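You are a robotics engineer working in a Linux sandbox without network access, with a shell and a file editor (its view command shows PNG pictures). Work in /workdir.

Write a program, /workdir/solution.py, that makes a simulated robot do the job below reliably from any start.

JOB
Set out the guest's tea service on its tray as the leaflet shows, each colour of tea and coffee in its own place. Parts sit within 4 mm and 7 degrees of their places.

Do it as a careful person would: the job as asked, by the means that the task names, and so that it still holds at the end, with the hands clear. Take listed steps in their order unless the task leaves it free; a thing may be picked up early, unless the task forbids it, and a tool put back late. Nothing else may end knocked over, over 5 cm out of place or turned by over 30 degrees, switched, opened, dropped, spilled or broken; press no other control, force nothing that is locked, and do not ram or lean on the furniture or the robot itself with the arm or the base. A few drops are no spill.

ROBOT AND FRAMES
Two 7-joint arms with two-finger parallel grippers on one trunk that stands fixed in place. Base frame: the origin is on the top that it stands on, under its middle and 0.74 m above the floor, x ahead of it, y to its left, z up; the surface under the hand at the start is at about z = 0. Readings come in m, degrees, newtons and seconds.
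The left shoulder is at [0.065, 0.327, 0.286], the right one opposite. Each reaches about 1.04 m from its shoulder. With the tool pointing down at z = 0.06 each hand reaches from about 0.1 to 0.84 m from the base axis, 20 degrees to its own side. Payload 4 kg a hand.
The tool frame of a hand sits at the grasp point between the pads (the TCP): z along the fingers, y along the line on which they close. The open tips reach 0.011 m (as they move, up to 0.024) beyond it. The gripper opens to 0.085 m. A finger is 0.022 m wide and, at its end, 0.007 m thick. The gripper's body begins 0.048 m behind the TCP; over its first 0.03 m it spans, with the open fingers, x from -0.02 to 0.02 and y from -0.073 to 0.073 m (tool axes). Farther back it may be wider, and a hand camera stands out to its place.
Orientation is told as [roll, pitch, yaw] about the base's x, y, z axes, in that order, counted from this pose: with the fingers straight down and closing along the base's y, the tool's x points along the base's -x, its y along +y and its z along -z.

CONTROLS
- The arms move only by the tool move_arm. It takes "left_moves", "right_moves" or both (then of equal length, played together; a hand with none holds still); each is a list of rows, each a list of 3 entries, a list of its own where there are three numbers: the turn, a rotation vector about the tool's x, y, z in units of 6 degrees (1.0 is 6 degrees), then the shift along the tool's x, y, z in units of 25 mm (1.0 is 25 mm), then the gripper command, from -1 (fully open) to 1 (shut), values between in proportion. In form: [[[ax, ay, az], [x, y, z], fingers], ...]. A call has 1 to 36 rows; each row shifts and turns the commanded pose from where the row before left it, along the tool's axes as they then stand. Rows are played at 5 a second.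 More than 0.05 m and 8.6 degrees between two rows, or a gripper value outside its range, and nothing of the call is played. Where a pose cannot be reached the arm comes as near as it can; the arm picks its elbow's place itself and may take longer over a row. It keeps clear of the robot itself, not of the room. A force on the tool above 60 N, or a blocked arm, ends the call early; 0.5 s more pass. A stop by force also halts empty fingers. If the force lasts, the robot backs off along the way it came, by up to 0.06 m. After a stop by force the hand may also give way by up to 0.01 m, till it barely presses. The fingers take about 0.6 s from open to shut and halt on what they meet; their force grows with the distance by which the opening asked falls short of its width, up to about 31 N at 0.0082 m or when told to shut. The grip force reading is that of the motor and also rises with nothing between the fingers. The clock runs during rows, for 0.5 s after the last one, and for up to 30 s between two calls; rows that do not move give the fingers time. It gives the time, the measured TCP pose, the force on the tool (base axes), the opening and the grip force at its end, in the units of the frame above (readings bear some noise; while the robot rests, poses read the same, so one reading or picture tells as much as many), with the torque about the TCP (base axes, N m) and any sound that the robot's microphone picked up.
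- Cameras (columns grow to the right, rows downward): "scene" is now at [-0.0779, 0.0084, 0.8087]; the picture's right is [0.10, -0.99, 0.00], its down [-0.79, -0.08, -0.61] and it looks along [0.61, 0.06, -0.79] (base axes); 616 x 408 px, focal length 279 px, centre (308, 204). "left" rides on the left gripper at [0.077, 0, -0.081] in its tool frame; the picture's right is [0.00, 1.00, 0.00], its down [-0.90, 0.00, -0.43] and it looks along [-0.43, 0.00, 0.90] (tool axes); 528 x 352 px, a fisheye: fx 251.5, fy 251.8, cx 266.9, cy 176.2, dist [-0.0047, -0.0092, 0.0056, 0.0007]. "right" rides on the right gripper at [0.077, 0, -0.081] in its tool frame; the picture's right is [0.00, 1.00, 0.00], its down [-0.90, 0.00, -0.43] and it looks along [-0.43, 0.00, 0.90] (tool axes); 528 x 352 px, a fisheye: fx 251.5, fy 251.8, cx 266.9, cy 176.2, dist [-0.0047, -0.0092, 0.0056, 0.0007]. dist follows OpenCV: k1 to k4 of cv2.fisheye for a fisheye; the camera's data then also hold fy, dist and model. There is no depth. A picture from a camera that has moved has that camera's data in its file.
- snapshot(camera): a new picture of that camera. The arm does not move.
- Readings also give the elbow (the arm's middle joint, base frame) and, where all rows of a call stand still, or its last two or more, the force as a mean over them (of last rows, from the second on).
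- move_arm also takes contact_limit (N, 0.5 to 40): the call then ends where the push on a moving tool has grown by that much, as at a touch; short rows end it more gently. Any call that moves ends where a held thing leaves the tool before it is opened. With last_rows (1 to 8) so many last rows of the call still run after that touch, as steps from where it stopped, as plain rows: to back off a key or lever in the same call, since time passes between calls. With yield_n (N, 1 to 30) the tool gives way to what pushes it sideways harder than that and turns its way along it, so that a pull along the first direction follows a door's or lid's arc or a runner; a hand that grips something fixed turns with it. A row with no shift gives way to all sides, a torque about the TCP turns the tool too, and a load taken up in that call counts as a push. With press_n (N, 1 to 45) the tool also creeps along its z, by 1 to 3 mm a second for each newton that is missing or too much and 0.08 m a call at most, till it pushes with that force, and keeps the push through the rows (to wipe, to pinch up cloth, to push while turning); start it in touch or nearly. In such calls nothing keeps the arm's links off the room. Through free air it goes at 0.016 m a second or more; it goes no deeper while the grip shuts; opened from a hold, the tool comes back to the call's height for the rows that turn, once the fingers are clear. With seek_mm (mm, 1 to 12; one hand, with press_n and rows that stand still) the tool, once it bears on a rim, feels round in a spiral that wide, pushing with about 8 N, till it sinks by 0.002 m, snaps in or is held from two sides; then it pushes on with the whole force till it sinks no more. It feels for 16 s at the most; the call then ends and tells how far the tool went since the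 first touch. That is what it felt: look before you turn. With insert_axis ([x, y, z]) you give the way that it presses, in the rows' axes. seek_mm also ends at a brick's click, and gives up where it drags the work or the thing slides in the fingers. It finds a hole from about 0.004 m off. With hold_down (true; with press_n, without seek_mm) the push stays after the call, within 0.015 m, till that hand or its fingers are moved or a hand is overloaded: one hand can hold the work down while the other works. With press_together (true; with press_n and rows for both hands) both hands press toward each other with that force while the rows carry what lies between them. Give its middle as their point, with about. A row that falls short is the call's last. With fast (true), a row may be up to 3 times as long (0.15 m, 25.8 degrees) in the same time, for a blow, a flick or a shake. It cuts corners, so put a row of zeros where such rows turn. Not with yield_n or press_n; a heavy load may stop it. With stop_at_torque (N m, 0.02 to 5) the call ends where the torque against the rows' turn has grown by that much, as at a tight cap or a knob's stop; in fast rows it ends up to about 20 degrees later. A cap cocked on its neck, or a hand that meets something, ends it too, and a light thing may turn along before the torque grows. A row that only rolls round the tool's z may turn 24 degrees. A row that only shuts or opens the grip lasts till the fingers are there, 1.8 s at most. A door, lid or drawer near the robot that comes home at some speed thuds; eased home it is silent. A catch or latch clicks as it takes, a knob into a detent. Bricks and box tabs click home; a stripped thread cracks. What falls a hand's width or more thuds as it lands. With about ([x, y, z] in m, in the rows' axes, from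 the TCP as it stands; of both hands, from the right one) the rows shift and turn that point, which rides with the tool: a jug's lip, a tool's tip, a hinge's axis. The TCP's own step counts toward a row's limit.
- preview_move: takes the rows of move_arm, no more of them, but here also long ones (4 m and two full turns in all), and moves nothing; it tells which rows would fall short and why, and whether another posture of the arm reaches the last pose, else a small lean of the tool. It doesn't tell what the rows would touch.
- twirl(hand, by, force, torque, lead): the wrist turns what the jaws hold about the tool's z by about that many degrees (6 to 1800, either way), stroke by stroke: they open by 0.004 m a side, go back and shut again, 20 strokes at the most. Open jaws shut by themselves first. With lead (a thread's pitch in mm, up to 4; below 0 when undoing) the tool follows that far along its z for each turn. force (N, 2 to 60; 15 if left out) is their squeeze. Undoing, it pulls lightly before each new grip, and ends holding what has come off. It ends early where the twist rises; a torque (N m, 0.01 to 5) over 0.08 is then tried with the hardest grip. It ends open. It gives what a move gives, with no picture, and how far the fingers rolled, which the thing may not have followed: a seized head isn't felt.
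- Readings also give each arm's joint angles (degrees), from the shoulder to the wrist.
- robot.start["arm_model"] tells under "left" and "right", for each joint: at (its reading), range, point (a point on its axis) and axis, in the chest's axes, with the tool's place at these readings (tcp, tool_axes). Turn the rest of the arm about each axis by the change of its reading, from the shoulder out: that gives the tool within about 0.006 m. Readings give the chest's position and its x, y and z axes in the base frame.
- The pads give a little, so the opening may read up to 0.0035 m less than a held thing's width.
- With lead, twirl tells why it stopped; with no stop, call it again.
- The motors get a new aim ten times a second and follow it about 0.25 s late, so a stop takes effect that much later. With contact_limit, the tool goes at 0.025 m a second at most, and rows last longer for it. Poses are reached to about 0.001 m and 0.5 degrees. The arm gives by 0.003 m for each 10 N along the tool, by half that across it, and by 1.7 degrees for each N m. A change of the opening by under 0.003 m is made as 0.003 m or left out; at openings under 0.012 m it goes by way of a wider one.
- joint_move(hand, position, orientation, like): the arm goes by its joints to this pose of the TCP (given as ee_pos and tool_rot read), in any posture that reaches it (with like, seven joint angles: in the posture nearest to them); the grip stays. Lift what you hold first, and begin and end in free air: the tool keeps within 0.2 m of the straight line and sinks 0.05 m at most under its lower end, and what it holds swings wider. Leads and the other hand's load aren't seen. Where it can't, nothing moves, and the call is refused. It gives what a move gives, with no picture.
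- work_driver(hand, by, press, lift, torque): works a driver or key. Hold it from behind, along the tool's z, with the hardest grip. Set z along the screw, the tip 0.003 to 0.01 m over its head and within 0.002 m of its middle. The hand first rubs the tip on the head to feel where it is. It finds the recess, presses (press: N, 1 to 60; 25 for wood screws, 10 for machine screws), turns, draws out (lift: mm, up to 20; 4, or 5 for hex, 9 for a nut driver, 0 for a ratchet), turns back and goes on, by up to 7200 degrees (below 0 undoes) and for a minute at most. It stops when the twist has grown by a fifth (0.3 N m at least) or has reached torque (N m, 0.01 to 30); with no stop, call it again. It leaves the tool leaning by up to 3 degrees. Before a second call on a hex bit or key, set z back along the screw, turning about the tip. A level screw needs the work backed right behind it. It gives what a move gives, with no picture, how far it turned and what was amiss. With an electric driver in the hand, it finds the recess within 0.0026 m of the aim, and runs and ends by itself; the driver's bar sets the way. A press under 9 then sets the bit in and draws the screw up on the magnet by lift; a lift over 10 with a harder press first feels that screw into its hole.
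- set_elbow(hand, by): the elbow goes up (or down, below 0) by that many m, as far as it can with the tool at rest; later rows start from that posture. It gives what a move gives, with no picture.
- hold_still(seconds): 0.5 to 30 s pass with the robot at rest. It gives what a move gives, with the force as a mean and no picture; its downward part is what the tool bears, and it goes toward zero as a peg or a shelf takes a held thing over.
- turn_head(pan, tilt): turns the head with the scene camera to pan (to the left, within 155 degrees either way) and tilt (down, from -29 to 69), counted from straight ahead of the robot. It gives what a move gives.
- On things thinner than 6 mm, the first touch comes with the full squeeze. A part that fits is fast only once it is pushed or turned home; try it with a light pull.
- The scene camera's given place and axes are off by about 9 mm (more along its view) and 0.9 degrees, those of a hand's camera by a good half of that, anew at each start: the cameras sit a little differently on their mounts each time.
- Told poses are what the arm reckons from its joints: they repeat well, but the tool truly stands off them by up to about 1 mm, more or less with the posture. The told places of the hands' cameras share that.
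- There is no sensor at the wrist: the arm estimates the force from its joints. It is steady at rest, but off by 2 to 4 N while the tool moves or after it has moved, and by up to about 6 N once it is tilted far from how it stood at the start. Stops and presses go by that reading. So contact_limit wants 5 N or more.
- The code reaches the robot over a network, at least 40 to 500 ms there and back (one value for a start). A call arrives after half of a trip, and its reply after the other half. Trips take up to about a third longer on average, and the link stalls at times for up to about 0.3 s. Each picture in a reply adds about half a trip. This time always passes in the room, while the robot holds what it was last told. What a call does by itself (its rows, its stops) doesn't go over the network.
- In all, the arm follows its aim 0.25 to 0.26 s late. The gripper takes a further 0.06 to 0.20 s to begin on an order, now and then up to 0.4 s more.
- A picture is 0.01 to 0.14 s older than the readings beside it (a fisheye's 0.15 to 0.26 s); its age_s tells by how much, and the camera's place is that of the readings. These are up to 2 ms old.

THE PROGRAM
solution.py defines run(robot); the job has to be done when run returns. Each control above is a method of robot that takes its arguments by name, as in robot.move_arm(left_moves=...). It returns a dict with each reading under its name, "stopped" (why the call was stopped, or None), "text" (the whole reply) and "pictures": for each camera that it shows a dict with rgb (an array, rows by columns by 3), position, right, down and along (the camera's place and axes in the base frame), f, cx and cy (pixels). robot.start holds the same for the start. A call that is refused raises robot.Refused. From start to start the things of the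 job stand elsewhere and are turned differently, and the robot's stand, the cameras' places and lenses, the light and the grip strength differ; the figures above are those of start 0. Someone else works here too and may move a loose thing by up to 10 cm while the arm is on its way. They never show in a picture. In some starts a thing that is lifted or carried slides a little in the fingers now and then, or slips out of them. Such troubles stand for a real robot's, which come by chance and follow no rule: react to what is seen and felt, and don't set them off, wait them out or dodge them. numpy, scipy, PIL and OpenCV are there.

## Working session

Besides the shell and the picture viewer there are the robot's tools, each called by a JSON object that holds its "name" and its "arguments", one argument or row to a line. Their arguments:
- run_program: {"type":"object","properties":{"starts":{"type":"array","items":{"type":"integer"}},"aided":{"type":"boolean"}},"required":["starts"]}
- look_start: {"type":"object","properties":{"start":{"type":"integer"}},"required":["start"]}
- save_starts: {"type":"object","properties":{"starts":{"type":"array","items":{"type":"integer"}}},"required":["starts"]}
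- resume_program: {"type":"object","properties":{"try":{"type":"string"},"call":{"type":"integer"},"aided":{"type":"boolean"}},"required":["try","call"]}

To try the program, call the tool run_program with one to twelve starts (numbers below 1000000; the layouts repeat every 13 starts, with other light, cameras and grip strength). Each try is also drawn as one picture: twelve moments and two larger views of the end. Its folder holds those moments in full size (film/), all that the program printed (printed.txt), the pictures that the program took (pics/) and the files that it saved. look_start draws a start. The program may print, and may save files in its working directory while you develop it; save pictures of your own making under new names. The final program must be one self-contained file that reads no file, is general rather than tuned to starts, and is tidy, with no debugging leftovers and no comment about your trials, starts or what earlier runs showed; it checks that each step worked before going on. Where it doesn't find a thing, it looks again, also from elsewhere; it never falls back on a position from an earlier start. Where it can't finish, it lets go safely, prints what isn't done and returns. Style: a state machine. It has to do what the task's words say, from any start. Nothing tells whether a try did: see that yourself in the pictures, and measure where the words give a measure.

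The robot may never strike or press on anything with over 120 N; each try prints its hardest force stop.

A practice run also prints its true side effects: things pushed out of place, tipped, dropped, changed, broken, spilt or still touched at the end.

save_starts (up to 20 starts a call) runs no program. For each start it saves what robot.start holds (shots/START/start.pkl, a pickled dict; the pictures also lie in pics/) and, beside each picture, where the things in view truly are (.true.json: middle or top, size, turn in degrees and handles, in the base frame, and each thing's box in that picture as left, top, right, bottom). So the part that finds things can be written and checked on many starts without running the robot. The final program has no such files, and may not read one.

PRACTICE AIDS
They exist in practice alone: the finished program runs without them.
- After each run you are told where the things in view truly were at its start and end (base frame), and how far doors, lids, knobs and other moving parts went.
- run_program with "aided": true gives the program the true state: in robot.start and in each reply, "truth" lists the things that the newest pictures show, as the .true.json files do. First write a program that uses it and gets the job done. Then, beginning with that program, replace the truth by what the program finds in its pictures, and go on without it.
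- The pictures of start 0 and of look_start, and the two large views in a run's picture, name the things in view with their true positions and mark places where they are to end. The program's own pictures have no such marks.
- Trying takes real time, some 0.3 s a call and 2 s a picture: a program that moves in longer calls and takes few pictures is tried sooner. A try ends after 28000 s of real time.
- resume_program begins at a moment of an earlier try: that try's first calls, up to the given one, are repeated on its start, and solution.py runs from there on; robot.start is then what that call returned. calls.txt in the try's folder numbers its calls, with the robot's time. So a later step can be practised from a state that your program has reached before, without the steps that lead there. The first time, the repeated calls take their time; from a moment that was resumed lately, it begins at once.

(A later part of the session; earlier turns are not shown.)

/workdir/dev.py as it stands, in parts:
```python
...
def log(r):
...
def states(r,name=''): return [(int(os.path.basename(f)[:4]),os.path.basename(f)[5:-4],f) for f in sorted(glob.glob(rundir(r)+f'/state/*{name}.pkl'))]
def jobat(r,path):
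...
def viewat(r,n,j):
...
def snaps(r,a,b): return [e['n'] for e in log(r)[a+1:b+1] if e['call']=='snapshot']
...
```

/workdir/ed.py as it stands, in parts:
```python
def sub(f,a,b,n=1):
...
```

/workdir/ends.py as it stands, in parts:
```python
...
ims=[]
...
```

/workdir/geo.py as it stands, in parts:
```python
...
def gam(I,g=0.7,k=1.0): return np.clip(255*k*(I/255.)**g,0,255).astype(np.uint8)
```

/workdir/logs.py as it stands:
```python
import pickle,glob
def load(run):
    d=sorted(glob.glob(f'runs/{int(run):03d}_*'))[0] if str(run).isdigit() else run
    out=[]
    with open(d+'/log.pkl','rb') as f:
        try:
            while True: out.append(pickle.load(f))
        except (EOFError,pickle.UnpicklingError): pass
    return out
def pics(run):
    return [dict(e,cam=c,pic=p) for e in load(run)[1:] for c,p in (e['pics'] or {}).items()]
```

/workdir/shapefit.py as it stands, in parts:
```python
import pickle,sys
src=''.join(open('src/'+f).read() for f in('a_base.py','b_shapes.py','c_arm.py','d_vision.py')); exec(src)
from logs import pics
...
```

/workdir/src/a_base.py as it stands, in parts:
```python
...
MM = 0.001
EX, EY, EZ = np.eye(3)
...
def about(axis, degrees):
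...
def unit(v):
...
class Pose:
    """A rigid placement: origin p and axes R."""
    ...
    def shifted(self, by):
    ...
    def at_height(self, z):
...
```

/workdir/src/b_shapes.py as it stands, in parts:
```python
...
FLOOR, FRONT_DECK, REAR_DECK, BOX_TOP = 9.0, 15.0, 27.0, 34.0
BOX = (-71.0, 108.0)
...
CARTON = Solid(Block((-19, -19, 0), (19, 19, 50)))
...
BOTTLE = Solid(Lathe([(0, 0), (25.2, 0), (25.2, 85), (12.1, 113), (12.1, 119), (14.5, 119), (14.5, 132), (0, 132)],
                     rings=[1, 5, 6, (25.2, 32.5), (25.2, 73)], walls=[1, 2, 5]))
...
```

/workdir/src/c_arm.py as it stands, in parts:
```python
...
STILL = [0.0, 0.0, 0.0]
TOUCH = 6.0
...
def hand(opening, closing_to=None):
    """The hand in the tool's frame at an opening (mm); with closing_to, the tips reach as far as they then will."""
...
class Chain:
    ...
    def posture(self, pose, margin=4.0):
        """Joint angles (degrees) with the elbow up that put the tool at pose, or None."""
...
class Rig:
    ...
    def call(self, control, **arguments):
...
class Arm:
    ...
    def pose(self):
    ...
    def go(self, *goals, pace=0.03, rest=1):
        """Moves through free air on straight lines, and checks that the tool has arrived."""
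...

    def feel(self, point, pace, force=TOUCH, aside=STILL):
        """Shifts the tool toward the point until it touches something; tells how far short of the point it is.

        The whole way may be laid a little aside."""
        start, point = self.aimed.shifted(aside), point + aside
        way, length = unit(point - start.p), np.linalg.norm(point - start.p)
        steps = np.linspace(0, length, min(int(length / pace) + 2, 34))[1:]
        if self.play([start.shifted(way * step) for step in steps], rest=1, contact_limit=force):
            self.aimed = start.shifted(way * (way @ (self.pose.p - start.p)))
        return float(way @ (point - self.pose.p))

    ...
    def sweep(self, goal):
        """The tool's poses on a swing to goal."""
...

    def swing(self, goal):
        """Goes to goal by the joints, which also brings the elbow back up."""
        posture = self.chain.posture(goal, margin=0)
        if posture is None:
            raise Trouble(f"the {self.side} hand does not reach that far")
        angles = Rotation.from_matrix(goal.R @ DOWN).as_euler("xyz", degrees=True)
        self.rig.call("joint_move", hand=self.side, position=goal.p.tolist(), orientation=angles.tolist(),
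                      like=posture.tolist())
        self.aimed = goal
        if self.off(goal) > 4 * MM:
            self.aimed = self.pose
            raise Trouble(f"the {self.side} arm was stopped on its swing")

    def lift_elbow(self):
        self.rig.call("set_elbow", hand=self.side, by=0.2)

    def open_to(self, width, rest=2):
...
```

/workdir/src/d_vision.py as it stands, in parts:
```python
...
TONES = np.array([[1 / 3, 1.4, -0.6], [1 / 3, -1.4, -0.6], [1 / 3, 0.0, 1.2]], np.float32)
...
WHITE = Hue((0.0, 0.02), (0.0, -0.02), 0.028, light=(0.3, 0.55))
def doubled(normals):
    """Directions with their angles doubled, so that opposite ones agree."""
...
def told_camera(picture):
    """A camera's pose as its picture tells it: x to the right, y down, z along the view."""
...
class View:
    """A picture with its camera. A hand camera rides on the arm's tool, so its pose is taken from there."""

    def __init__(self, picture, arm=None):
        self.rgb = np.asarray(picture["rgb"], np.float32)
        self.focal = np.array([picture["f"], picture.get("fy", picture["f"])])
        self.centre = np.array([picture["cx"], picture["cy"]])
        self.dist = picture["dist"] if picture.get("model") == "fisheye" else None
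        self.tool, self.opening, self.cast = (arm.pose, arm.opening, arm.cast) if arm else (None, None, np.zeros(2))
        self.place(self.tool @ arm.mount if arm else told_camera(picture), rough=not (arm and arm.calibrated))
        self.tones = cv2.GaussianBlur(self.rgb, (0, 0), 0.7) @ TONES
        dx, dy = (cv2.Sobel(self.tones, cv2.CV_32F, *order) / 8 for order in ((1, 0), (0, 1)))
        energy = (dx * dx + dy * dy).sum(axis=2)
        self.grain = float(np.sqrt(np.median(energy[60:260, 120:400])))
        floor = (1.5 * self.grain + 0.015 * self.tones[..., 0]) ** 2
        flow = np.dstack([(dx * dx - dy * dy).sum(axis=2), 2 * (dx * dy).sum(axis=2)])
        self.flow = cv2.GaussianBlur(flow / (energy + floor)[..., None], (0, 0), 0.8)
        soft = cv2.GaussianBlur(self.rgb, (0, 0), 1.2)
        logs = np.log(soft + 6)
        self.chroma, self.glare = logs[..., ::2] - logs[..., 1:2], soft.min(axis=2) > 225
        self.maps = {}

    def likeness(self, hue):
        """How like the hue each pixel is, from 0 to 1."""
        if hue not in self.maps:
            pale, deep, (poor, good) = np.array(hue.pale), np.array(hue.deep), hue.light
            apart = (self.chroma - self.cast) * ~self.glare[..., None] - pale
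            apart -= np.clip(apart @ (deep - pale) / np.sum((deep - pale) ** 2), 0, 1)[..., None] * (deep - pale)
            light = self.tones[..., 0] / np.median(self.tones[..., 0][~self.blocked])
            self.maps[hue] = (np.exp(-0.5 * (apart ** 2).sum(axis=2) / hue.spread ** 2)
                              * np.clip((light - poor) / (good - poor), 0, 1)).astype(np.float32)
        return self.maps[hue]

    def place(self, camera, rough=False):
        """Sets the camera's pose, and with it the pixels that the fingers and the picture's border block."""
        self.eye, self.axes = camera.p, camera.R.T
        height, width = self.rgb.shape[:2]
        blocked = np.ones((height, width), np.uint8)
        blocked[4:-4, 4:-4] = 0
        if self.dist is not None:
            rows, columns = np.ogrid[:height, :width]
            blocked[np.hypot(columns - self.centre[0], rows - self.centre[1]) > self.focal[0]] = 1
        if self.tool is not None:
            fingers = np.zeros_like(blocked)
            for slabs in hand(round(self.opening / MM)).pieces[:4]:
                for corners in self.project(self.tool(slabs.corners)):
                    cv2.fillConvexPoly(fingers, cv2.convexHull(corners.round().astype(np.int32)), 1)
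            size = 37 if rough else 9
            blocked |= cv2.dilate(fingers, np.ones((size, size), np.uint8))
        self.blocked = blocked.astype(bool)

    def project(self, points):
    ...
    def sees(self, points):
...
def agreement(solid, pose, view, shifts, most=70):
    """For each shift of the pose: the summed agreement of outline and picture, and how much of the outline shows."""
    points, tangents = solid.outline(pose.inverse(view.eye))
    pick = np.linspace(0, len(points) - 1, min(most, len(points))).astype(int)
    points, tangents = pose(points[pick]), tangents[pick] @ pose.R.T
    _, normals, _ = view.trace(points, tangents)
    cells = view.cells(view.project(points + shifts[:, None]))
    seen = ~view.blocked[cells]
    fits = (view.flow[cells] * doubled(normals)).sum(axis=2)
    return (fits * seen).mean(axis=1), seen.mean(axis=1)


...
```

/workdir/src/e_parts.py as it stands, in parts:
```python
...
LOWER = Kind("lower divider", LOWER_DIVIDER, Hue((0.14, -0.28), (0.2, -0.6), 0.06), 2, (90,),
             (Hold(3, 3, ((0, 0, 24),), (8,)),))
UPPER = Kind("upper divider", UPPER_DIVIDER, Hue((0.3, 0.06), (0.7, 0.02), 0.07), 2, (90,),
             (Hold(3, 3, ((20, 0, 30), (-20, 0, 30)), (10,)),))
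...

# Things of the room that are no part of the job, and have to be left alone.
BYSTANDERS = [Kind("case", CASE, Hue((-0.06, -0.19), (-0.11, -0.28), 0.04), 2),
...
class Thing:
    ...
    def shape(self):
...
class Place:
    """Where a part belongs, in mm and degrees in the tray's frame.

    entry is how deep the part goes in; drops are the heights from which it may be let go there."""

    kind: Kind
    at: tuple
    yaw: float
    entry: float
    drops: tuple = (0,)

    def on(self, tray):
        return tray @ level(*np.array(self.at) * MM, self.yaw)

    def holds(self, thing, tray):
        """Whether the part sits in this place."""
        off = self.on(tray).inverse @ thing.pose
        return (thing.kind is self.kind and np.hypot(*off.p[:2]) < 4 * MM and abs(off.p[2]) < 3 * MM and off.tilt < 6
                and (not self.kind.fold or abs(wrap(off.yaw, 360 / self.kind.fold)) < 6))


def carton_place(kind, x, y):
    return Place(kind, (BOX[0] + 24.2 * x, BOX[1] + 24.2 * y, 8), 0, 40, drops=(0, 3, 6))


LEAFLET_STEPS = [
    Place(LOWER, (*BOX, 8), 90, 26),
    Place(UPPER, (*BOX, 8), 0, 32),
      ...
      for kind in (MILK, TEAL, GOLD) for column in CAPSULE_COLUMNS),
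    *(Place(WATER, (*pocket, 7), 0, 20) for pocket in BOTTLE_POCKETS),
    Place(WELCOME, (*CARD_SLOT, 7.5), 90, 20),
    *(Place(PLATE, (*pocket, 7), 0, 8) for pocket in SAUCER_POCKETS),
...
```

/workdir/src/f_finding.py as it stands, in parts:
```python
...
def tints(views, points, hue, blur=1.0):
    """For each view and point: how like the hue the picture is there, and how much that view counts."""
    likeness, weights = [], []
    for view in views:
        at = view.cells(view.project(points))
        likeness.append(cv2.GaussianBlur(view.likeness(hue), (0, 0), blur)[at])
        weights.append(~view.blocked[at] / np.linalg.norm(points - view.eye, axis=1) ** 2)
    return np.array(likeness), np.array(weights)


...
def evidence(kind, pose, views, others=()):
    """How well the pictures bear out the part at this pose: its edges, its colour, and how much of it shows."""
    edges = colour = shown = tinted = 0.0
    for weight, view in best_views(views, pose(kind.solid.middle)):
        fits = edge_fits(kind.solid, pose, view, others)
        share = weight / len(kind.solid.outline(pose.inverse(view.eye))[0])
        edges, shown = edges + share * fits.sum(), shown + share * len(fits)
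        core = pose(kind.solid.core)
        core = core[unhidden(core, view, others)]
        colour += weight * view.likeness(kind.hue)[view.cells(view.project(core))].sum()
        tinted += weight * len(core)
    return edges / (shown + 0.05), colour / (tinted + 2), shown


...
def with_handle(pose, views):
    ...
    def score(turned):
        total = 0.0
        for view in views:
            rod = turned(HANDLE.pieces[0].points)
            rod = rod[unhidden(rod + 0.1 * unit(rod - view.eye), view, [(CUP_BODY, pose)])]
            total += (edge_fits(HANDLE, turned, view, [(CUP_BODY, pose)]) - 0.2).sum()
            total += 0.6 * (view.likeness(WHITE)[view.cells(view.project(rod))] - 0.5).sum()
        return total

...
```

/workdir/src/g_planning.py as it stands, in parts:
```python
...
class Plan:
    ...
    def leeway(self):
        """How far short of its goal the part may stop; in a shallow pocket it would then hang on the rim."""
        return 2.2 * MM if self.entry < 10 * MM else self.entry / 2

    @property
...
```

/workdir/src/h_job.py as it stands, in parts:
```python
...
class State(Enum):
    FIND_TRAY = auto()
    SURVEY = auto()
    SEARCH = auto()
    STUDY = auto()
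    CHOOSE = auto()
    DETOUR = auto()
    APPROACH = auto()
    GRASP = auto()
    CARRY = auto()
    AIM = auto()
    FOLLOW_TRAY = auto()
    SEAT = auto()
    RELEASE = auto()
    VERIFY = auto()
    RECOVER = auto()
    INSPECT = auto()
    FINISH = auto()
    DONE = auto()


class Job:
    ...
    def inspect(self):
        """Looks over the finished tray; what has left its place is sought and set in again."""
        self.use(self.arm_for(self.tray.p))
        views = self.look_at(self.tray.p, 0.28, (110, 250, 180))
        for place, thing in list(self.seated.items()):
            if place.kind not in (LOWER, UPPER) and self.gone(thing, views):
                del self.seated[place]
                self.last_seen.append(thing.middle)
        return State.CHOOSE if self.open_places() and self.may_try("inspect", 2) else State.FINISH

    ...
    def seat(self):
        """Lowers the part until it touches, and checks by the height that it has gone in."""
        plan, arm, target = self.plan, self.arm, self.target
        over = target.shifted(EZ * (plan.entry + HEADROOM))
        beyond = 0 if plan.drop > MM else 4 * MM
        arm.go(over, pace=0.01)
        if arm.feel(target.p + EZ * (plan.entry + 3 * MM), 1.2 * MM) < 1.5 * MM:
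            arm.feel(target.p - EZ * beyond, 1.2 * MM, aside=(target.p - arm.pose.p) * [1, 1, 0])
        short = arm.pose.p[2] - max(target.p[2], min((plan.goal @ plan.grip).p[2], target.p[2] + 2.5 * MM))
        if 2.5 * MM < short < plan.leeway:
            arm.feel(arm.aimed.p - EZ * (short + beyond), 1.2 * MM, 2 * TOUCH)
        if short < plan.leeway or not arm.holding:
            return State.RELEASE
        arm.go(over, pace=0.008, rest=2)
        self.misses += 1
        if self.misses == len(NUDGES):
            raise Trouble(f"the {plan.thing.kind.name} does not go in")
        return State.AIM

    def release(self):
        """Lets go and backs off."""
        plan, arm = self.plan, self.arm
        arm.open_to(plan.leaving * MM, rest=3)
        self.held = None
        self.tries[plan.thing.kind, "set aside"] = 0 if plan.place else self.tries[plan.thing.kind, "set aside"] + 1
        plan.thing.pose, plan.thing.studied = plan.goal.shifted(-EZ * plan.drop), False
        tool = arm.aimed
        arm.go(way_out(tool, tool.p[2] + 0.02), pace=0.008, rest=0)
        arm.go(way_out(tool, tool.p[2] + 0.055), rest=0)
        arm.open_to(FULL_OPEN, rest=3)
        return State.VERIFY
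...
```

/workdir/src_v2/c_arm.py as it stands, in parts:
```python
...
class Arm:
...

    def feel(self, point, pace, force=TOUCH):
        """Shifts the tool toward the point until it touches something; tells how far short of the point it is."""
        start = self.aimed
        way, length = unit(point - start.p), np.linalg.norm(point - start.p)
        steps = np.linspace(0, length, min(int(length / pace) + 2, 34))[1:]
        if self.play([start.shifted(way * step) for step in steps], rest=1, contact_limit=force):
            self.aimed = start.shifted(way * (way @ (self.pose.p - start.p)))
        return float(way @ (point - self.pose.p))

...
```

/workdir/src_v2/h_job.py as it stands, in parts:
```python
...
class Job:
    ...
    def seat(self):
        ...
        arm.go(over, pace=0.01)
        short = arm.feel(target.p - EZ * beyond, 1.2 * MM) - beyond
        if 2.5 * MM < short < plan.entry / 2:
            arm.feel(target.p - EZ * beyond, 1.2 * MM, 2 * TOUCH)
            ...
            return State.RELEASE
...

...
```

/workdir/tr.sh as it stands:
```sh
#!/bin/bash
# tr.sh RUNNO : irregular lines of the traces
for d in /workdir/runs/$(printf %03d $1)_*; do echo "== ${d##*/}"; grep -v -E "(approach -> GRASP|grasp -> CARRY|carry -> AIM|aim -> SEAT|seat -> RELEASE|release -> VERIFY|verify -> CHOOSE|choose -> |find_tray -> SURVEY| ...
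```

```bash
cd /workdir; ./tr.sh 24 | sed -n '/start60/,$p'; python3 lean.py '024*'; python3 t42.py '024*' | cut -c1-700; python3 ends.py 24
```

```text
== 024_start60
6-32 t85 cpu56 survey -> CHOOSE []
45-49 t144 cpu0 seat -> AIM 
124-130 t302 cpu0 approach -> CHOOSE 
130-137 t323 cpu1 search -> CHOOSE []
284-288 t621 cpu0 seat -> AIM 
297-306 t648 cpu1 study -> CHOOSE 
306-311 t656 cpu1 approach -> CHOOSE 
311-311 t656 cpu1 detour -> APPROACH 
435-437 t889 cpu0 carry -> TROUBLE the left hand fell short: stopped in row 5 (left hand): the held thing left the tool; the commanded pose is now the
439-446 t915 cpu1 search -> CHOOSE []
== 024_start61
6-32 t89 cpu42 survey -> CHOOSE []
97-103 t261 cpu0 approach -> CHOOSE 
103-110 t285 cpu1 search -> CHOOSE []
278-282 t640 cpu0 seat -> AIM 
291-294 t660 cpu0 study -> CHOOSE 
294-299 t669 cpu1 approach -> CHOOSE 
299-299 t669 cpu1 detour -> APPROACH 
336-340 t748 cpu0 seat -> AIM 
== 024_start62
6-32 t83 cpu57 survey -> CHOOSE []
45-49 t140 cpu0 seat -> AIM 
72-76 t185 cpu0 seat -> AIM 
443-450 t868 cpu1 study -> CHOOSE 
450-450 t868 cpu4 detour -> APPROACH 
471-482 t931 cpu1 study -> CHOOSE 
482-482 t931 cpu5 detour -> APPROACH 
== 024_start63
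6-36 t97 cpu61 survey -> CHOOSE []
49-53 t156 cpu0 seat -> AIM 
76-80 t209 cpu0 seat -> AIM 
81-85 t218 cpu0 seat -> AIM 
86-90 t226 cpu0 seat -> AIM 
157-161 t362 cpu0 seat -> AIM 
252-256 t539 cpu0 seat -> AIM 
024_start52 least (81, 383, 'upper', [37.0, 68.0, -3.0, 22.0]) | free least 81 | []
024_start54 least (73, 308, 'upper', [-22.0, 71.0, 2.0, 28.0]) | free least 73 | []
024_start56 least (114, 161, 'upper', [-27.0, 49.0, 3.0, 67.0]) | free least 114 | []
024_start57 least (68, 429, 'upper', [23.0, 70.0, 2.0, 22.0]) | free least 68 | []
024_start58 least (67, 276, 'upper', [-76.0, 85.0, -67.0, 90.0]) | free least 67 | []
024_start59 least (78, 450, 'upper', [16.0, 63.0, -0.0, 38.0]) | free least 78 | []
024_start60 least (75, 520, 'upper', [21.0, 70.0, -2.0, 22.0]) | free least 75 | []
024_start61 least (76, 179, 'upper', [-26.0, 72.0, -1.0, 22.0]) | free least 76 | []
024_start62 least (77, 423, 'upper', [10.0, 64.0, -1.0, 37.0]) | free least 77 | []
024_start63 least (86, 452, 'upper', [18.0, 71.0, 0.0, 22.0]) | free least 86 | []
lower divider  10 [28.5 28.5 29.1 29.3] [([np.float64(29.2), np.float64(0.1)], 's52', 49, 'lean0', 'dz-0.1'), ([np.float64(28.5), np.float64(0.0)], 's54', 59, 'lean0', 'dz-0.5'), ([np.float64(28.7), np.float64(11.4), np.float64(11.4)], 's56', 62, 'lean0', 'dz-0.7'), ([np.float64(29.2), np.float64(0.0)], 's57', 49, 'lean0', 'dz-0.4'), ([np.float64(29.0), np.float64(1.9)], 's58', 46, 'lean0', 'dz-0.4'), ([np.float64(29.4), np.float64(0.2)], 's59', 45, 'lean0', 'dz0.0'), ([np.float64(29.2), np.float64(0.0)], 's60', 50, 'lean0', 'dz-0.5'), ([np.float64(29.3), np.float64(0.0)], 's61', 45, 'lean0', 'dz-0.4'), ([np.float64(28.5), np.float64(0.1)], 's62', 50, 'lean0', 'dz-0.3'), ([np.float64(28.8), 
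upper divider  10 [34.3 34.4 35.  35.2] [([np.float64(35.6), np.float64(0.0)], 's52', 71, 'lean0', 'dz-0.7'), ([np.float64(34.8), np.float64(10.6), np.float64(10.3)], 's54', 86, 'lean0', 'dz-0.5'), ([np.float64(34.4), np.float64(8.6), np.float64(6.3)], 's56', 147, 'lean0', 'dz-0.4'), ([np.float64(34.3), np.float64(-0.3)], 's57', 76, 'lean0', 'dz-0.6'), ([np.float64(35.1), np.float64(0.1)], 's58', 73, 'lean0', 'dz-1.0'), ([np.float64(34.7), np.float64(0.0)], 's59', 72, 'lean0', 'dz-0.8'), ([np.float64(35.2), np.float64(0.3)], 's60', 72, 'lean0', 'dz-0.4'), ([np.float64(35.0), np.float64(-0.3)], 's61', 67, 'lean0', 'dz-0.5'), ([np.float64(35.0), np.float64(0.1)], 's62', 77, 'lean0', 'dz-0.3'),
breakfast tea  10 [42.6 42.7 43.  43.4] [([np.float64(42.7), np.float64(-0.1)], 's52', 93, 'lean0', 'dz-0.3'), ([np.float64(43.0), np.float64(0.2)], 's54', 109, 'lean0', 'dz-0.3'), ([np.float64(43.4), np.float64(14.1), np.float64(-0.0)], 's56', 170, 'lean0', 'dz-0.6'), ([np.float64(43.0), np.float64(0.1)], 's57', 98, 'lean0', 'dz-0.5'), ([np.float64(43.4), np.float64(0.1)], 's58', 95, 'lean0', 'dz-0.3'), ([np.float64(43.3), np.float64(0.4)], 's59', 94, 'lean0', 'dz-0.4'), ([np.float64(42.9), np.float64(-0.0)], 's60', 94, 'lean0', 'dz0.1'), ([np.float64(42.9), np.float64(-0.0)], 's61', 89, 'lean0', 'dz-0.3'), ([np.float64(42.6), np.float64(0.4)], 's62', 99, 'lean0', 'dz-0.3'), ([np.float64(42
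mint tea       9 [42.3 42.5 43.1 43.4] [([np.float64(43.1), np.float64(-0.0)], 's52', 115, 'lean0', 'dz-0.6'), ([np.float64(43.3), np.float64(0.2)], 's54', 131, 'lean0', 'dz-0.7'), ([np.float64(42.3), np.float64(0.1)], 's57', 125, 'lean0', 'dz0.1'), ([np.float64(43.6), np.float64(-0.0)], 's58', 135, 'lean0', 'dz-0.6'), ([np.float64(43.2), np.float64(0.3)], 's59', 121, 'lean0', 'dz-0.7'), ([np.float64(42.6), np.float64(-0.0)], 's60', 116, 'lean0', 'dz-0.1'), ([np.float64(42.8), np.float64(-0.0)], 's61', 123, 'lean0', 'dz-0.0'), ([np.float64(42.7), np.float64(0.5)], 's62', 121, 'lean0', 'dz-0.1'), ([np.float64(43.3), np.float64(-0.1)], 's63', 135, 'lean0', 'dz-0.8')]
milk pot       18 [10.3 10.5 11.  11.6] [([np.float64(10.8), np.float64(-0.0)], 's52', 198, 'lean0', 'dz-0.9'), ([np.float64(10.8), np.float64(0.1)], 's52', 220, 'lean0', 'dz-0.3'), ([np.float64(11.1), np.float64(-0.4)], 's54', 197, 'lean0', 'dz-0.8'), ([np.float64(10.4), np.float64(0.1)], 's54', 219, 'lean0', 'dz0.1'), ([np.float64(11.1), np.float64(-0.2)], 's57', 191, 'lean0', 'dz-0.5'), ([np.float64(11.4), np.float64(-0.4)], 's57', 213, 'lean10', 'dz-0.5'), ([np.float64(10.7), np.float64(-0.1)], 's58', 201, 'lean10', 'dz-0.2'), ([np.float64(12.0), np.float64(0.2)], 's58', 224, 'lean20', 'dz-0.7'), ([np.float64(10.6), np.float64(0.3)], 's59', 187, 'lean10', 'dz0.1'), ([np.float64(11.6), np
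teal capsule   18 [ 9.8 10.3 11.  11.4] [([np.float64(10.7), np.float64(1.1)], 's52', 242, 'lean0', 'dz0.0'), ([np.float64(10.2), np.float64(-0.1)], 's52', 285, 'lean0', 'dz-0.4'), ([np.float64(11.1), np.float64(0.1)], 's54', 241, 'lean0', 'dz-0.5'), ([np.float64(11.3), np.float64(0.8)], 's54', 263, 'lean0', 'dz-0.6'), ([np.float64(11.2), np.float64(-0.1)], 's57', 235, 'lean0', 'dz-0.3'), ([np.float64(10.5), np.float64(-0.2)], 's57', 257, 'lean10', 'dz0.4'), ([np.float64(11.5), np.float64(-0.0)], 's58', 246, 'lean0', 'dz-0.6'), ([np.float64(9.8), np.float64(-0.0)], 's58', 300, 'lean20', 'dz1.2'), ([np.float64(11.0), np.float64(-0.0)], 's59', 231, 'lean0', 'dz-0.4'), ([np.float64(10.8), np.fl
gold capsule   18 [10.4 10.5 10.9 11.5] [([np.float64(11.1), np.float64(-0.1)], 's52', 307, 'lean0', 'dz-0.6'), ([np.float64(11.0), np.float64(-0.0)], 's52', 329, 'lean0', 'dz-0.5'), ([np.float64(11.5), np.float64(0.1)], 's54', 285, 'lean0', 'dz-0.4'), ([np.float64(10.5), np.float64(-0.2)], 's54', 346, 'lean0', 'dz0.0'), ([np.float64(10.7), np.float64(-0.1)], 's57', 279, 'lean0', 'dz0.1'), ([np.float64(10.5), np.float64(0.0)], 's57', 301, 'lean0', 'dz0.0'), ([np.float64(11.1), np.float64(0.1)], 's58', 322, 'lean10', 'dz-0.3'), ([np.float64(11.7), np.float64(-0.1)], 's58', 344, 'lean10', 'dz-0.4'), ([np.float64(10.7), np.float64(0.1)], 's59', 275, 'lean0', 'dz0.1'), ([np.float64(10.8), np.flo
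water bottle   18 [22.5 22.8 23.2 23.5] [([np.float64(23.0), np.float64(0.1)], 's52', 351, 'lean0', 'dz-0.7'), ([np.float64(22.9), np.float64(0.1)], 's52', 373, 'lean0', 'dz-0.3'), ([np.float64(22.5), np.float64(0.3)], 's54', 368, 'lean0', 'dz-0.3'), ([np.float64(22.8), np.float64(0.1)], 's54', 390, 'lean0', 'dz-0.3'), ([np.float64(23.4), np.float64(0.3)], 's57', 323, 'lean0', 'dz-0.6'), ([np.float64(23.1), np.float64(0.1)], 's57', 345, 'lean0', 'dz-0.8'), ([np.float64(23.3), np.float64(0.2)], 's58', 366, 'lean0', 'dz-0.5'), ([np.float64(23.1), np.float64(-0.0)], 's58', 388, 'lean0', 'dz-1.3'), ([np.float64(22.8), np.float64(0.2)], 's59', 324, 'lean0', 'dz-0.7'), ([np.float64(23.6), np.float
welcome card   9 [22.6 22.7 23.1 23.3] [([np.float64(23.2), np.float64(-0.4)], 's52', 395, 'lean10', 'dz0.2'), ([np.float64(23.1), np.float64(1.5)], 's54', 412, 'lean0', 'dz-0.3'), ([np.float64(23.1), np.float64(-0.3)], 's57', 367, 'lean0', 'dz-0.7'), ([np.float64(22.9), np.float64(-0.3)], 's58', 410, 'lean0', 'dz0.0'), ([np.float64(22.7), np.float64(-0.2)], 's59', 368, 'lean0', 'dz0.0'), ([np.float64(22.6), np.float64(-0.3)], 's60', 414, 'lean0', 'dz0.1'), ([np.float64(23.1), np.float64(-0.6)], 's61', 407, 'lean0', 'dz-0.4'), ([np.float64(23.2), np.float64(-0.3)], 's62', 363, 'lean0', 'dz-0.1'), ([np.float64(23.5), np.float64(1.8)], 's63', 390, 'lean0', 'dz-0.6')]
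saucer         18 [ 9.6 10.2 10.6 10.8] [([np.float64(10.0), np.float64(1.2)], 's52', 420, 'lean2', 'dz1.7'), ([np.float64(10.7), np.float64(1.9)], 's52', 445, 'lean2', 'dz1.6'), ([np.float64(10.4), np.float64(1.5)], 's54', 436, 'lean1', 'dz1.9'), ([np.float64(10.7), np.float64(1.4)], 's54', 461, 'lean1', 'dz1.4'), ([np.float64(10.6), np.float64(1.5)], 's57', 391, 'lean2', 'dz1.8'), ([np.float64(10.8), np.float64(1.9)], 's57', 416, 'lean2', 'dz1.5'), ([np.float64(10.5), np.float64(1.5)], 's58', 434, 'lean1', 'dz1.9'), ([np.float64(10.6), np.float64(1.7)], 's58', 459, 'lean2', 'dz1.8'), ([np.float64(10.7), np.float64(1.1)], 's59', 392, 'lean1', 'dz2.1'), ([np.float64(10.5), np.float64(1.4)], 
cup            18 [7.7 7.9 8.2 8.5] [([np.float64(7.8), np.float64(0.2)], 's52', 467, 'lean0', 'dz-0.2'), ([np.float64(7.9), np.float64(-0.0)], 's52', 490, 'lean0', 'dz-0.4'), ([np.float64(8.0), np.float64(0.2)], 's54', 483, 'lean10', 'dz-0.0'), ([np.float64(8.1), np.float64(-0.0)], 's54', 506, 'lean0', 'dz-1.0'), ([np.float64(8.3), np.float64(1.7)], 's57', 438, 'lean0', 'dz-1.0'), ([np.float64(8.3), np.float64(1.1)], 's57', 461, 'lean20', 'dz-0.7'), ([np.float64(8.5), np.float64(-0.0)], 's58', 481, 'lean0', 'dz-0.8'), ([np.float64(8.0), np.float64(-0.2)], 's58', 504, 'lean10', 'dz-0.1'), ([np.float64(8.6), np.float64(0.3)], 's59', 439, 'lean0', 'dz-0.8'), ([np.float64(9.1), np.float64(0.2)]
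```

View /workdir/v/a.png

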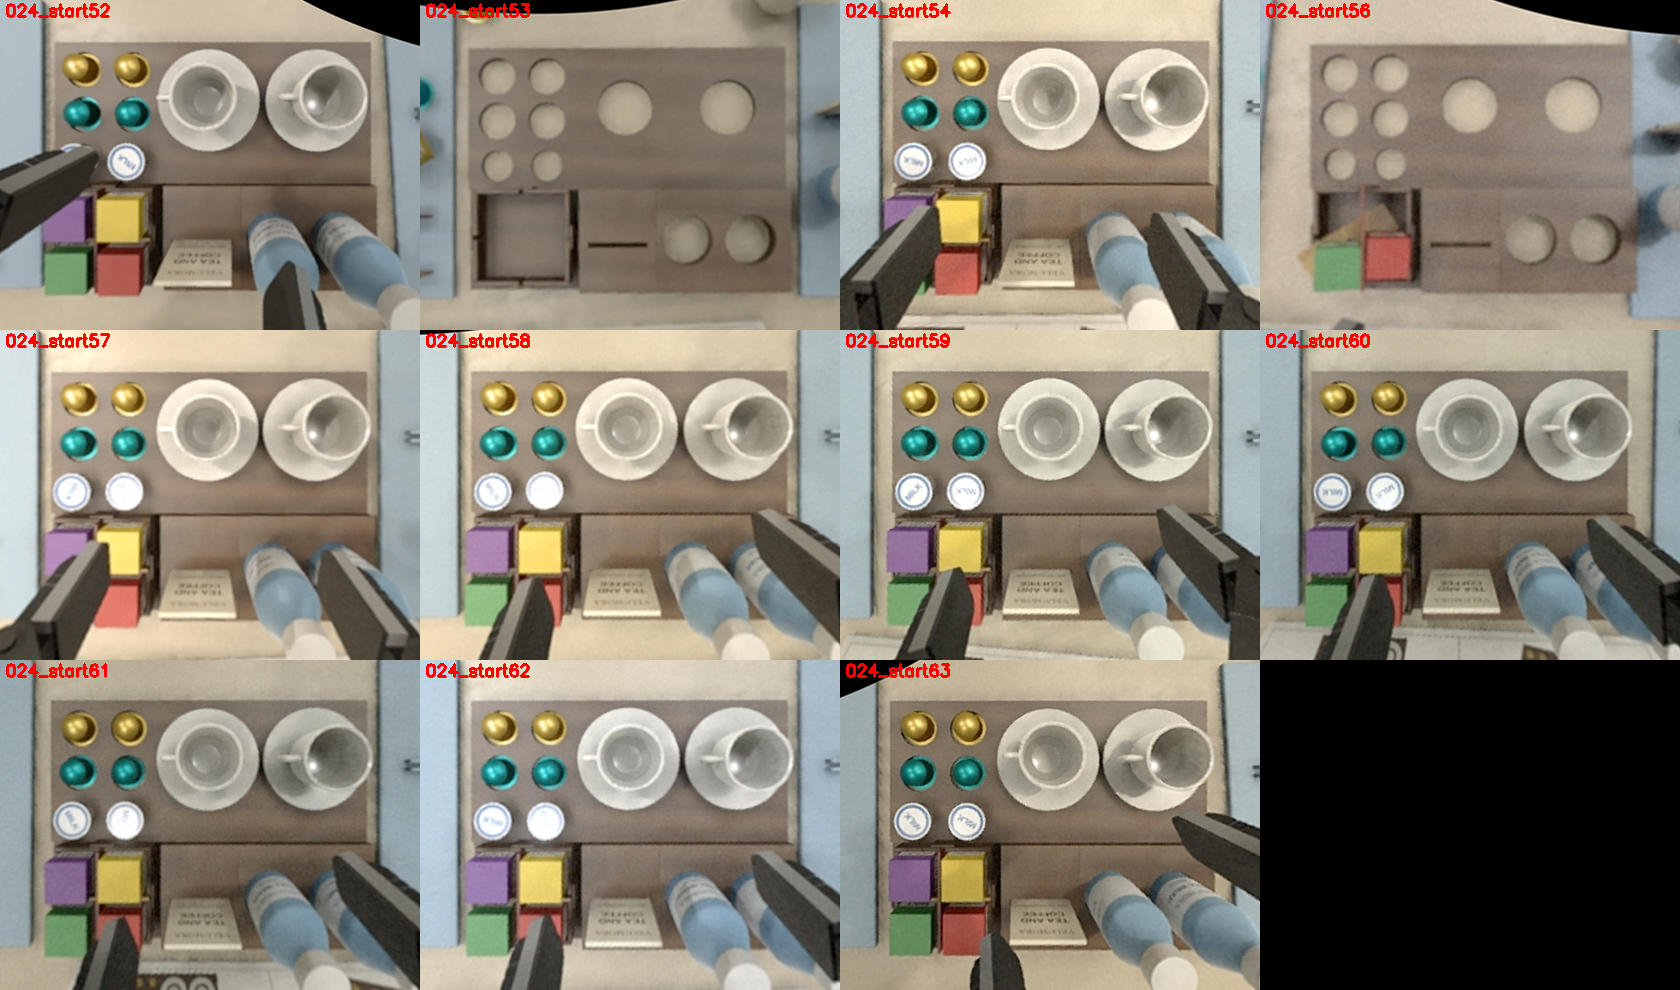

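```bash
cd /workdir && cp -r src src_v3 && cat ed.py && cat > p1.py <<'E'
from ed import sub
# memory
sub('d_vision.py','''        self.rgb = np.asarray(picture["rgb"], np.float32)
''','''        rgb = np.asarray(picture["rgb"], np.float32)
''')
sub('d_vision.py','''        self.place(self.tool @ arm.mount if arm else told_camera(picture), rough=not (arm and arm.calibrated))
        self.tones = cv2.GaussianBlur(self.rgb, (0, 0), 0.7) @ TONES
''','''        self.tones = cv2.GaussianBlur(rgb, (0, 0), 0.7) @ TONES
        self.place(self.tool @ arm.mount, rough=not arm.calibrated)
''')
sub('d_vision.py','''        self.dist = picture["dist"] if picture.get("model") == "fisheye" else None
        self.tool, self.opening, self.cast = (arm.pose, arm.opening, arm.cast) if arm else (None, None, np.zeros(2))
''','''        self.dist = picture["dist"] if picture.get("model") == "fisheye" else None
        self.tool, self.opening, self.cast = arm.pose, arm.opening, arm.cast
''')
sub('d_vision.py','''    """A picture with its camera. A hand camera rides on the arm's tool, so its pose is taken from there."""

    def __init__(self, picture, arm=None):''','''    """A picture of a hand camera. That rides on the arm's tool, so its pose is taken from there."""

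    def __init__(self, picture, arm):''')
sub('d_vision.py','''        self.grain = float(np.sqrt(np.median(energy[60:260, 120:400])))
        floor = (1.5 * self.grain + 0.015''','''        grain = float(np.sqrt(np.median(energy[60:260, 120:400])))
        floor = (1.5 * grain + 0.015''')
sub('d_vision.py','''        soft = cv2.GaussianBlur(self.rgb, (0, 0), 1.2)''','''        soft = cv2.GaussianBlur(rgb, (0, 0), 1.2)''')
sub('d_vision.py','''        self.maps = {}

    def likeness(self, hue):
        """How like the hue each pixel is, from 0 to 1."""
        if hue not in self.maps:
            pale, deep, (poor, good) = np.array(hue.pale), np.array(hue.deep), hue.light
            apart = (self.chroma - self.cast) * ~self.glare[..., None] - pale
            apart -= np.clip(apart @ (deep - pale) / np.sum((deep - pale) ** 2), 0, 1)[..., None] * (deep - pale)
            light = self.tones[..., 0] / np.median(self.tones[..., 0][~self.blocked])
            self.maps[hue] = (np.exp(-0.5 * (apart ** 2).sum(axis=2) / hue.spread ** 2)
                              * np.clip((light - poor) / (good - poor), 0, 1)).astype(np.float32)
        return self.maps[hue]
''','''
    def likeness(self, hue, cells=...):
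        """How like the hue the pixels are, from 0 to 1."""
        pale, deep, cast, (poor, good) = np.float32([hue.pale, hue.deep, self.cast, hue.light])
        apart = (self.chroma[cells] - cast) * ~self.glare[cells][..., None] - pale
        apart -= np.clip(apart @ (deep - pale) / np.sum((deep - pale) ** 2), 0, 1)[..., None] * (deep - pale)
        light = self.tones[..., 0][cells] / self.usual_light
        return (np.exp(-0.5 * (apart[..., 0] ** 2 + apart[..., 1] ** 2) / hue.spread ** 2)
                * np.clip((light - poor) / (good - poor), 0, 1))
''')
sub('d_vision.py','''        height, width = self.rgb.shape[:2]
        blocked = np.ones''','''        height, width = self.tones.shape[:2]
        blocked = np.ones''')
sub('d_vision.py','''        if self.tool is not None:
            fingers = np.zeros_like(blocked)
            for slabs in hand(round(self.opening / MM)).pieces[:4]:
                for corners in self.project(self.tool(slabs.corners)):
                    cv2.fillConvexPoly(fingers, cv2.convexHull(corners.round().astype(np.int32)), 1)
            size = 37 if rough else 9
            blocked |= cv2.dilate(fingers, np.ones((size, size), np.uint8))
        self.blocked = blocked.astype(bool)
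''','''        fingers, size = np.zeros_like(blocked), 37 if rough else 9
        for slabs in hand(round(self.opening / MM)).pieces[:4]:
            for corners in self.project(self.tool(slabs.corners)):
                cv2.fillConvexPoly(fingers, cv2.convexHull(corners.round().astype(np.int32)), 1)
        self.blocked = (blocked | cv2.dilate(fingers, np.ones((size, size), np.uint8))).astype(bool)
        self.usual_light = np.median(self.tones[..., 0][~self.blocked])
''')
sub('d_vision.py','''    cells = view.cells(view.project(points + shifts[:, None]))
    seen = ~view.blocked[cells]
    fits = (view.flow[cells] * doubled(normals)).sum(axis=2)
    return (fits * seen).mean(axis=1), seen.mean(axis=1)
''','''    results = []
    for first in range(0, len(shifts), 500):
        cells = view.cells(view.project(points + shifts[first:first + 500, None]))
        seen = ~view.blocked[cells]
        fits = (view.flow[cells] * doubled(normals)).sum(axis=2)
        results.append([(fits * seen).mean(axis=1), seen.mean(axis=1)])
    return np.hstack(results)
''')
sub('f_finding.py','view.likeness(kind.hue)[view.cells(view.project(core))].sum()','view.likeness(kind.hue, view.cells(view.project(core))).sum()')
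sub('f_finding.py','(view.likeness(WHITE)[view.cells(view.project(rod))] - 0.5)','(view.likeness(WHITE, view.cells(view.project(rod))) - 0.5)')
sub('f_finding.py','''        weights.append(~view.blocked[at] / np.linalg.norm(points - view.eye, axis=1) ** 2)
    return np.array(likeness), np.array(weights)''','''        weights.append(np.float32(~view.blocked[at] / np.linalg.norm(points - view.eye, axis=1) ** 2))
    return np.array(likeness), np.array(weights)''')
# no lateral trim
sub('c_arm.py','''    def feel(self, point, pace, force=TOUCH, aside=STILL):
        """Shifts the tool toward the point until it touches something; tells how far short of the point it is.

        The whole way may be laid a little aside."""
        start, point = self.aimed.shifted(aside), point + aside
''','''    def feel(self, point, pace, force=TOUCH):
        """Shifts the tool toward the point until it touches something; tells how far short of the point it is."""
        start = self.aimed
''')
sub('h_job.py','''        if arm.feel(target.p + EZ * (plan.entry + 3 * MM), 1.2 * MM) < 1.5 * MM:
            arm.feel(target.p - EZ * beyond, 1.2 * MM, aside=(target.p - arm.pose.p) * [1, 1, 0])
''','''        arm.feel(target.p - EZ * beyond, 1.2 * MM)
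''')
# refused swing
sub('c_arm.py','''    def swing(self, goal):
        """Goes to goal by the joints, which also brings the elbow back up."""''','''    def swing(self, goal, splits=2):
        """Goes to goal by the joints, which also brings the elbow back up; a swing that is refused goes in halves."""''')
sub('c_arm.py','''        self.rig.call("joint_move", hand=self.side, position=goal.p.tolist(), orientation=angles.tolist(),
                      like=posture.tolist())
        self.aimed = goal
''','''        try:
            self.rig.call("joint_move", hand=self.side, position=goal.p.tolist(), orientation=angles.tolist(),
                          like=posture.tolist())
        except Trouble:
            if not splits:
                raise
            for stage in (self.sweep(goal)[12], goal):
                self.swing(stage, splits - 1)
        self.aimed = goal
''')
# leeway
sub('e_parts.py','''    entry is how deep the part goes in; drops are the heights from which it may be let go there."""
''','''    entry is how deep the part goes in, and leeway how far short of that it may stop and still count as in.
    drops are the heights from which it may be let go there."""
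''')
sub('e_parts.py','''    entry: float
    drops''','''    entry: float
    leeway: float = 2.2
    drops''')
sub('e_parts.py','8), 0, 40, drops=(0, 3, 6))','8), 0, 40, 20, drops=(0, 3, 6))')
sub('e_parts.py','90, 26),','90, 26, 4),')
sub('e_parts.py','0, 32),\n    carton','0, 32, 4),\n    carton')
sub('e_parts.py','0, 20) for pocket in BOTTLE','0, 20, 10) for pocket in BOTTLE')
sub('e_parts.py','7.5), 90, 20),','7.5), 90, 20, 10),')
sub('g_planning.py','''        """How far short of its goal the part may stop; in a shallow pocket it would then hang on the rim."""
        return 2.2 * MM if self.entry < 10 * MM else self.entry / 2
''','''        return (self.place.leeway if self.place else 6) * MM
''')
sub('e_parts.py','''# Things of the room that''','''DIVIDERS = (LOWER, UPPER)

# Things of the room that''')
sub('h_job.py','place.kind not in (LOWER, UPPER)','place.kind not in DIVIDERS')
sub('h_job.py','''    SEAT = auto()
''','''    SEAT = auto()
    SQUARE_UP = auto()
''')
sub('h_job.py','''does not go in")
        return State.AIM
''','''does not go in")
        return State.SQUARE_UP if plan.place and plan.place.kind in DIVIDERS else State.AIM

    def square_up(self):
        """Presses a divider level on the tray's deck: caught by one end, it may have swung in the jaws."""
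        arm = self.arm
        high = arm.aimed.shifted(EZ * 0.02)
        flat = self.target.shifted(self.tray.R @ [0, -BOX[1], REAR_DECK - self.plan.place.at[2]] * MM)
        arm.go(high, flat.at_height(high.p[2]), flat.shifted(EZ * 0.02), pace=0.015)
        lower = arm.feel(flat.p - EZ * 5 * MM, 1.2 * MM, 2 * TOUCH) - 5 * MM
        if abs(lower) > 2.5 * MM:
            self.held = arm.aimed.inverse @ (arm.aimed @ self.held).shifted(-EZ * lower)
        return State.CARRY
''')
E
python3 p1.py && grep -n "rgb\b" src/*.py dev.py ends.py | grep -v "picture\[" | head; timeout 300 python3 replay.py 024_start53 2>&1 | tail
```

```text
def sub(f,a,b,n=1):
    f='src/'+f if not f.startswith('src/') and f[1]=='_' else f
    s=open(f).read(); assert s.count(a)>=1,(f,a); assert n==0 or s.count(a)==1,('many',f,a); open(f,'w').write(s.replace(a,b))
src/d_vision.py:43:        self.tones = cv2.GaussianBlur(rgb, (0, 0), 0.7) @ TONES
src/d_vision.py:51:        soft = cv2.GaussianBlur(rgb, (0, 0), 1.2)
FIND_TRAY -> SURVEY cpu 3.8 MB 120
SURVEY -> CHOOSE cpu 67.1 MB 231
[]
```

```bash
cd /workdir && sed -i 's/flat.at_height(high.p\[2\]), flat.shifted(EZ \* 0.02), pace=0.015/flat.at_height(high.p[2]), flat.shifted(EZ * 0.025), pace=0.015/' src/h_job.py && cat > slips.py <<'E'
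from dev import *
import dev
for d in sorted(glob.glob('runs/'+sys.argv[1])):
    if not os.path.exists(d+'/log.pkl'): continue
    try: L=load(d)
    except Exception: continue
    for e in L[1:]:
        t=e.get('text') or ''
        if 'left the tool' in t and not e['tag'].startswith('release'):
            h='left' if 'left_moves' in e['kw'] else 'right'; p=L[e['n']-1]['st']
            print(d[5:],e['n'],e['tag'],p[h+'_ee_pos'],'->',e['st'][h+'_ee_pos'],'rows',len(e['kw'].get(h+'_moves',[])),[l for l in t.split('\n') if 'sound' in l or 'thud' in l or 'hear' in l])
E
python3 slips.py '0[12]*'; cat e4.py; cat e3.py
```

```text
011_start0 43  [0.6122, 0.363, 0.0417] -> [0.6123, 0.3628, 0.0419] rows 3 []
011_start0 54  [0.6136, 0.4365, 0.0412] -> [0.614, 0.4353, 0.0427] rows 3 []
017_start15 293 carry:gold capsule [0.7063, 0.7319, 0.0549] -> [0.6807, 0.6258, 0.066] rows 19 []
017_start20 321 carry:gold capsule [0.6127, 0.7671, 0.0588] -> [0.6271, 0.6159, 0.0747] rows 14 []
019_start1 70 carry:saucer [0.5976, 0.0398, 0.0518] -> [0.5979, 0.0394, 0.1046] rows 33 []
023_start50 381 carry:saucer [0.4677, -0.373, 0.0527] -> [0.4916, -0.3238, 0.0679] rows 29 []
024_start52 262 carry:teal capsule [0.6207, 0.2997, 0.0452] -> [0.6203, 0.2997, 0.0571] rows 3 []
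024_start60 437 carry:saucer [0.47, 0.1177, 0.0522] -> [0.4697, 0.1174, 0.0682] rows 29 []

def _job(robot,d,f):
    if 'arm_model' not in robot.start: robot.start['arm_model']=_pk.load(open('/workdir/runs/016_start0/log.pkl','rb'))['start']['arm_model']
    j=_restore(Job(robot),f'/workdir/runs/{d}/state/{f}.pkl')
    if not j.bystanders:
        j.bystanders=[Thing(k,j.tray@P) for k,P in zip(BYSTANDERS,(level(-.016,-.547,0),level(.162,-.501,0,95),level(.162,-.595,0)))]
        c=j.table.clutter; j.table.clutter=c[~j.table.under([t.shape for t in j.things()],.012)[j.table.index(c)]]
    return j
def _go(j,state):
    while state is not State.DONE:
        try: state = getattr(j, state.name.lower())()
        except Exception as trouble:
            print(f"{state.name.lower()}: {trouble}")
            state = State.RECOVER if j.may_try("recover", 4) else State.FINISH
def run(robot):
    import json
    d,f=open('/workdir/resume.txt').read().split()[:2]
    j=_job(robot,d,f); _go(j,State[f[5:].upper()])

_op=Job.open_places
Job.open_places=lambda self:[p for p in _op(self) if not self.loose and not self.seated or LEAFLET_STEPS.index(p)>=15]
```

```bash
cd /workdir && cat > t46.py <<'E'
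# rectified side faces of cartons from survey views
from dev import *
r='024_start61'; S=states(r,'choose'); j=jobat(r,S[0][2]); ims=[]
V=[viewat(r,n,j) for n in snaps(r,6,S[0][0])]
for t in j.loose:
    if t.kind.solid is not CARTON: continue
    for k in range(4):
        P=t.pose@Pose(R=about(EZ,90*k)); n=P.R[:,0]; c=P([.019,0,.025])
        v=max(V,key=lambda v:(unit(v.eye-c)@n)/np.linalg.norm(v.eye-c)*v.sees(c[None])[0])
        y,z=np.meshgrid(np.arange(-24,24,.25),np.arange(55,-5,-.25)); px=v.project(P(np.dstack([y*0+19,y,z])*MM)).astype(np.float32)
        ims.append(cv2.remap(gam(v.picture['rgb'][:,:,::-1]),px[...,0],px[...,1],cv2.INTER_CUBIC))
cv2.imwrite('v/a.png',np.vstack([np.hstack(ims[:8]),np.hstack(ims[8:])]))
E
python3 t46.py
```

```text
(no output)
```

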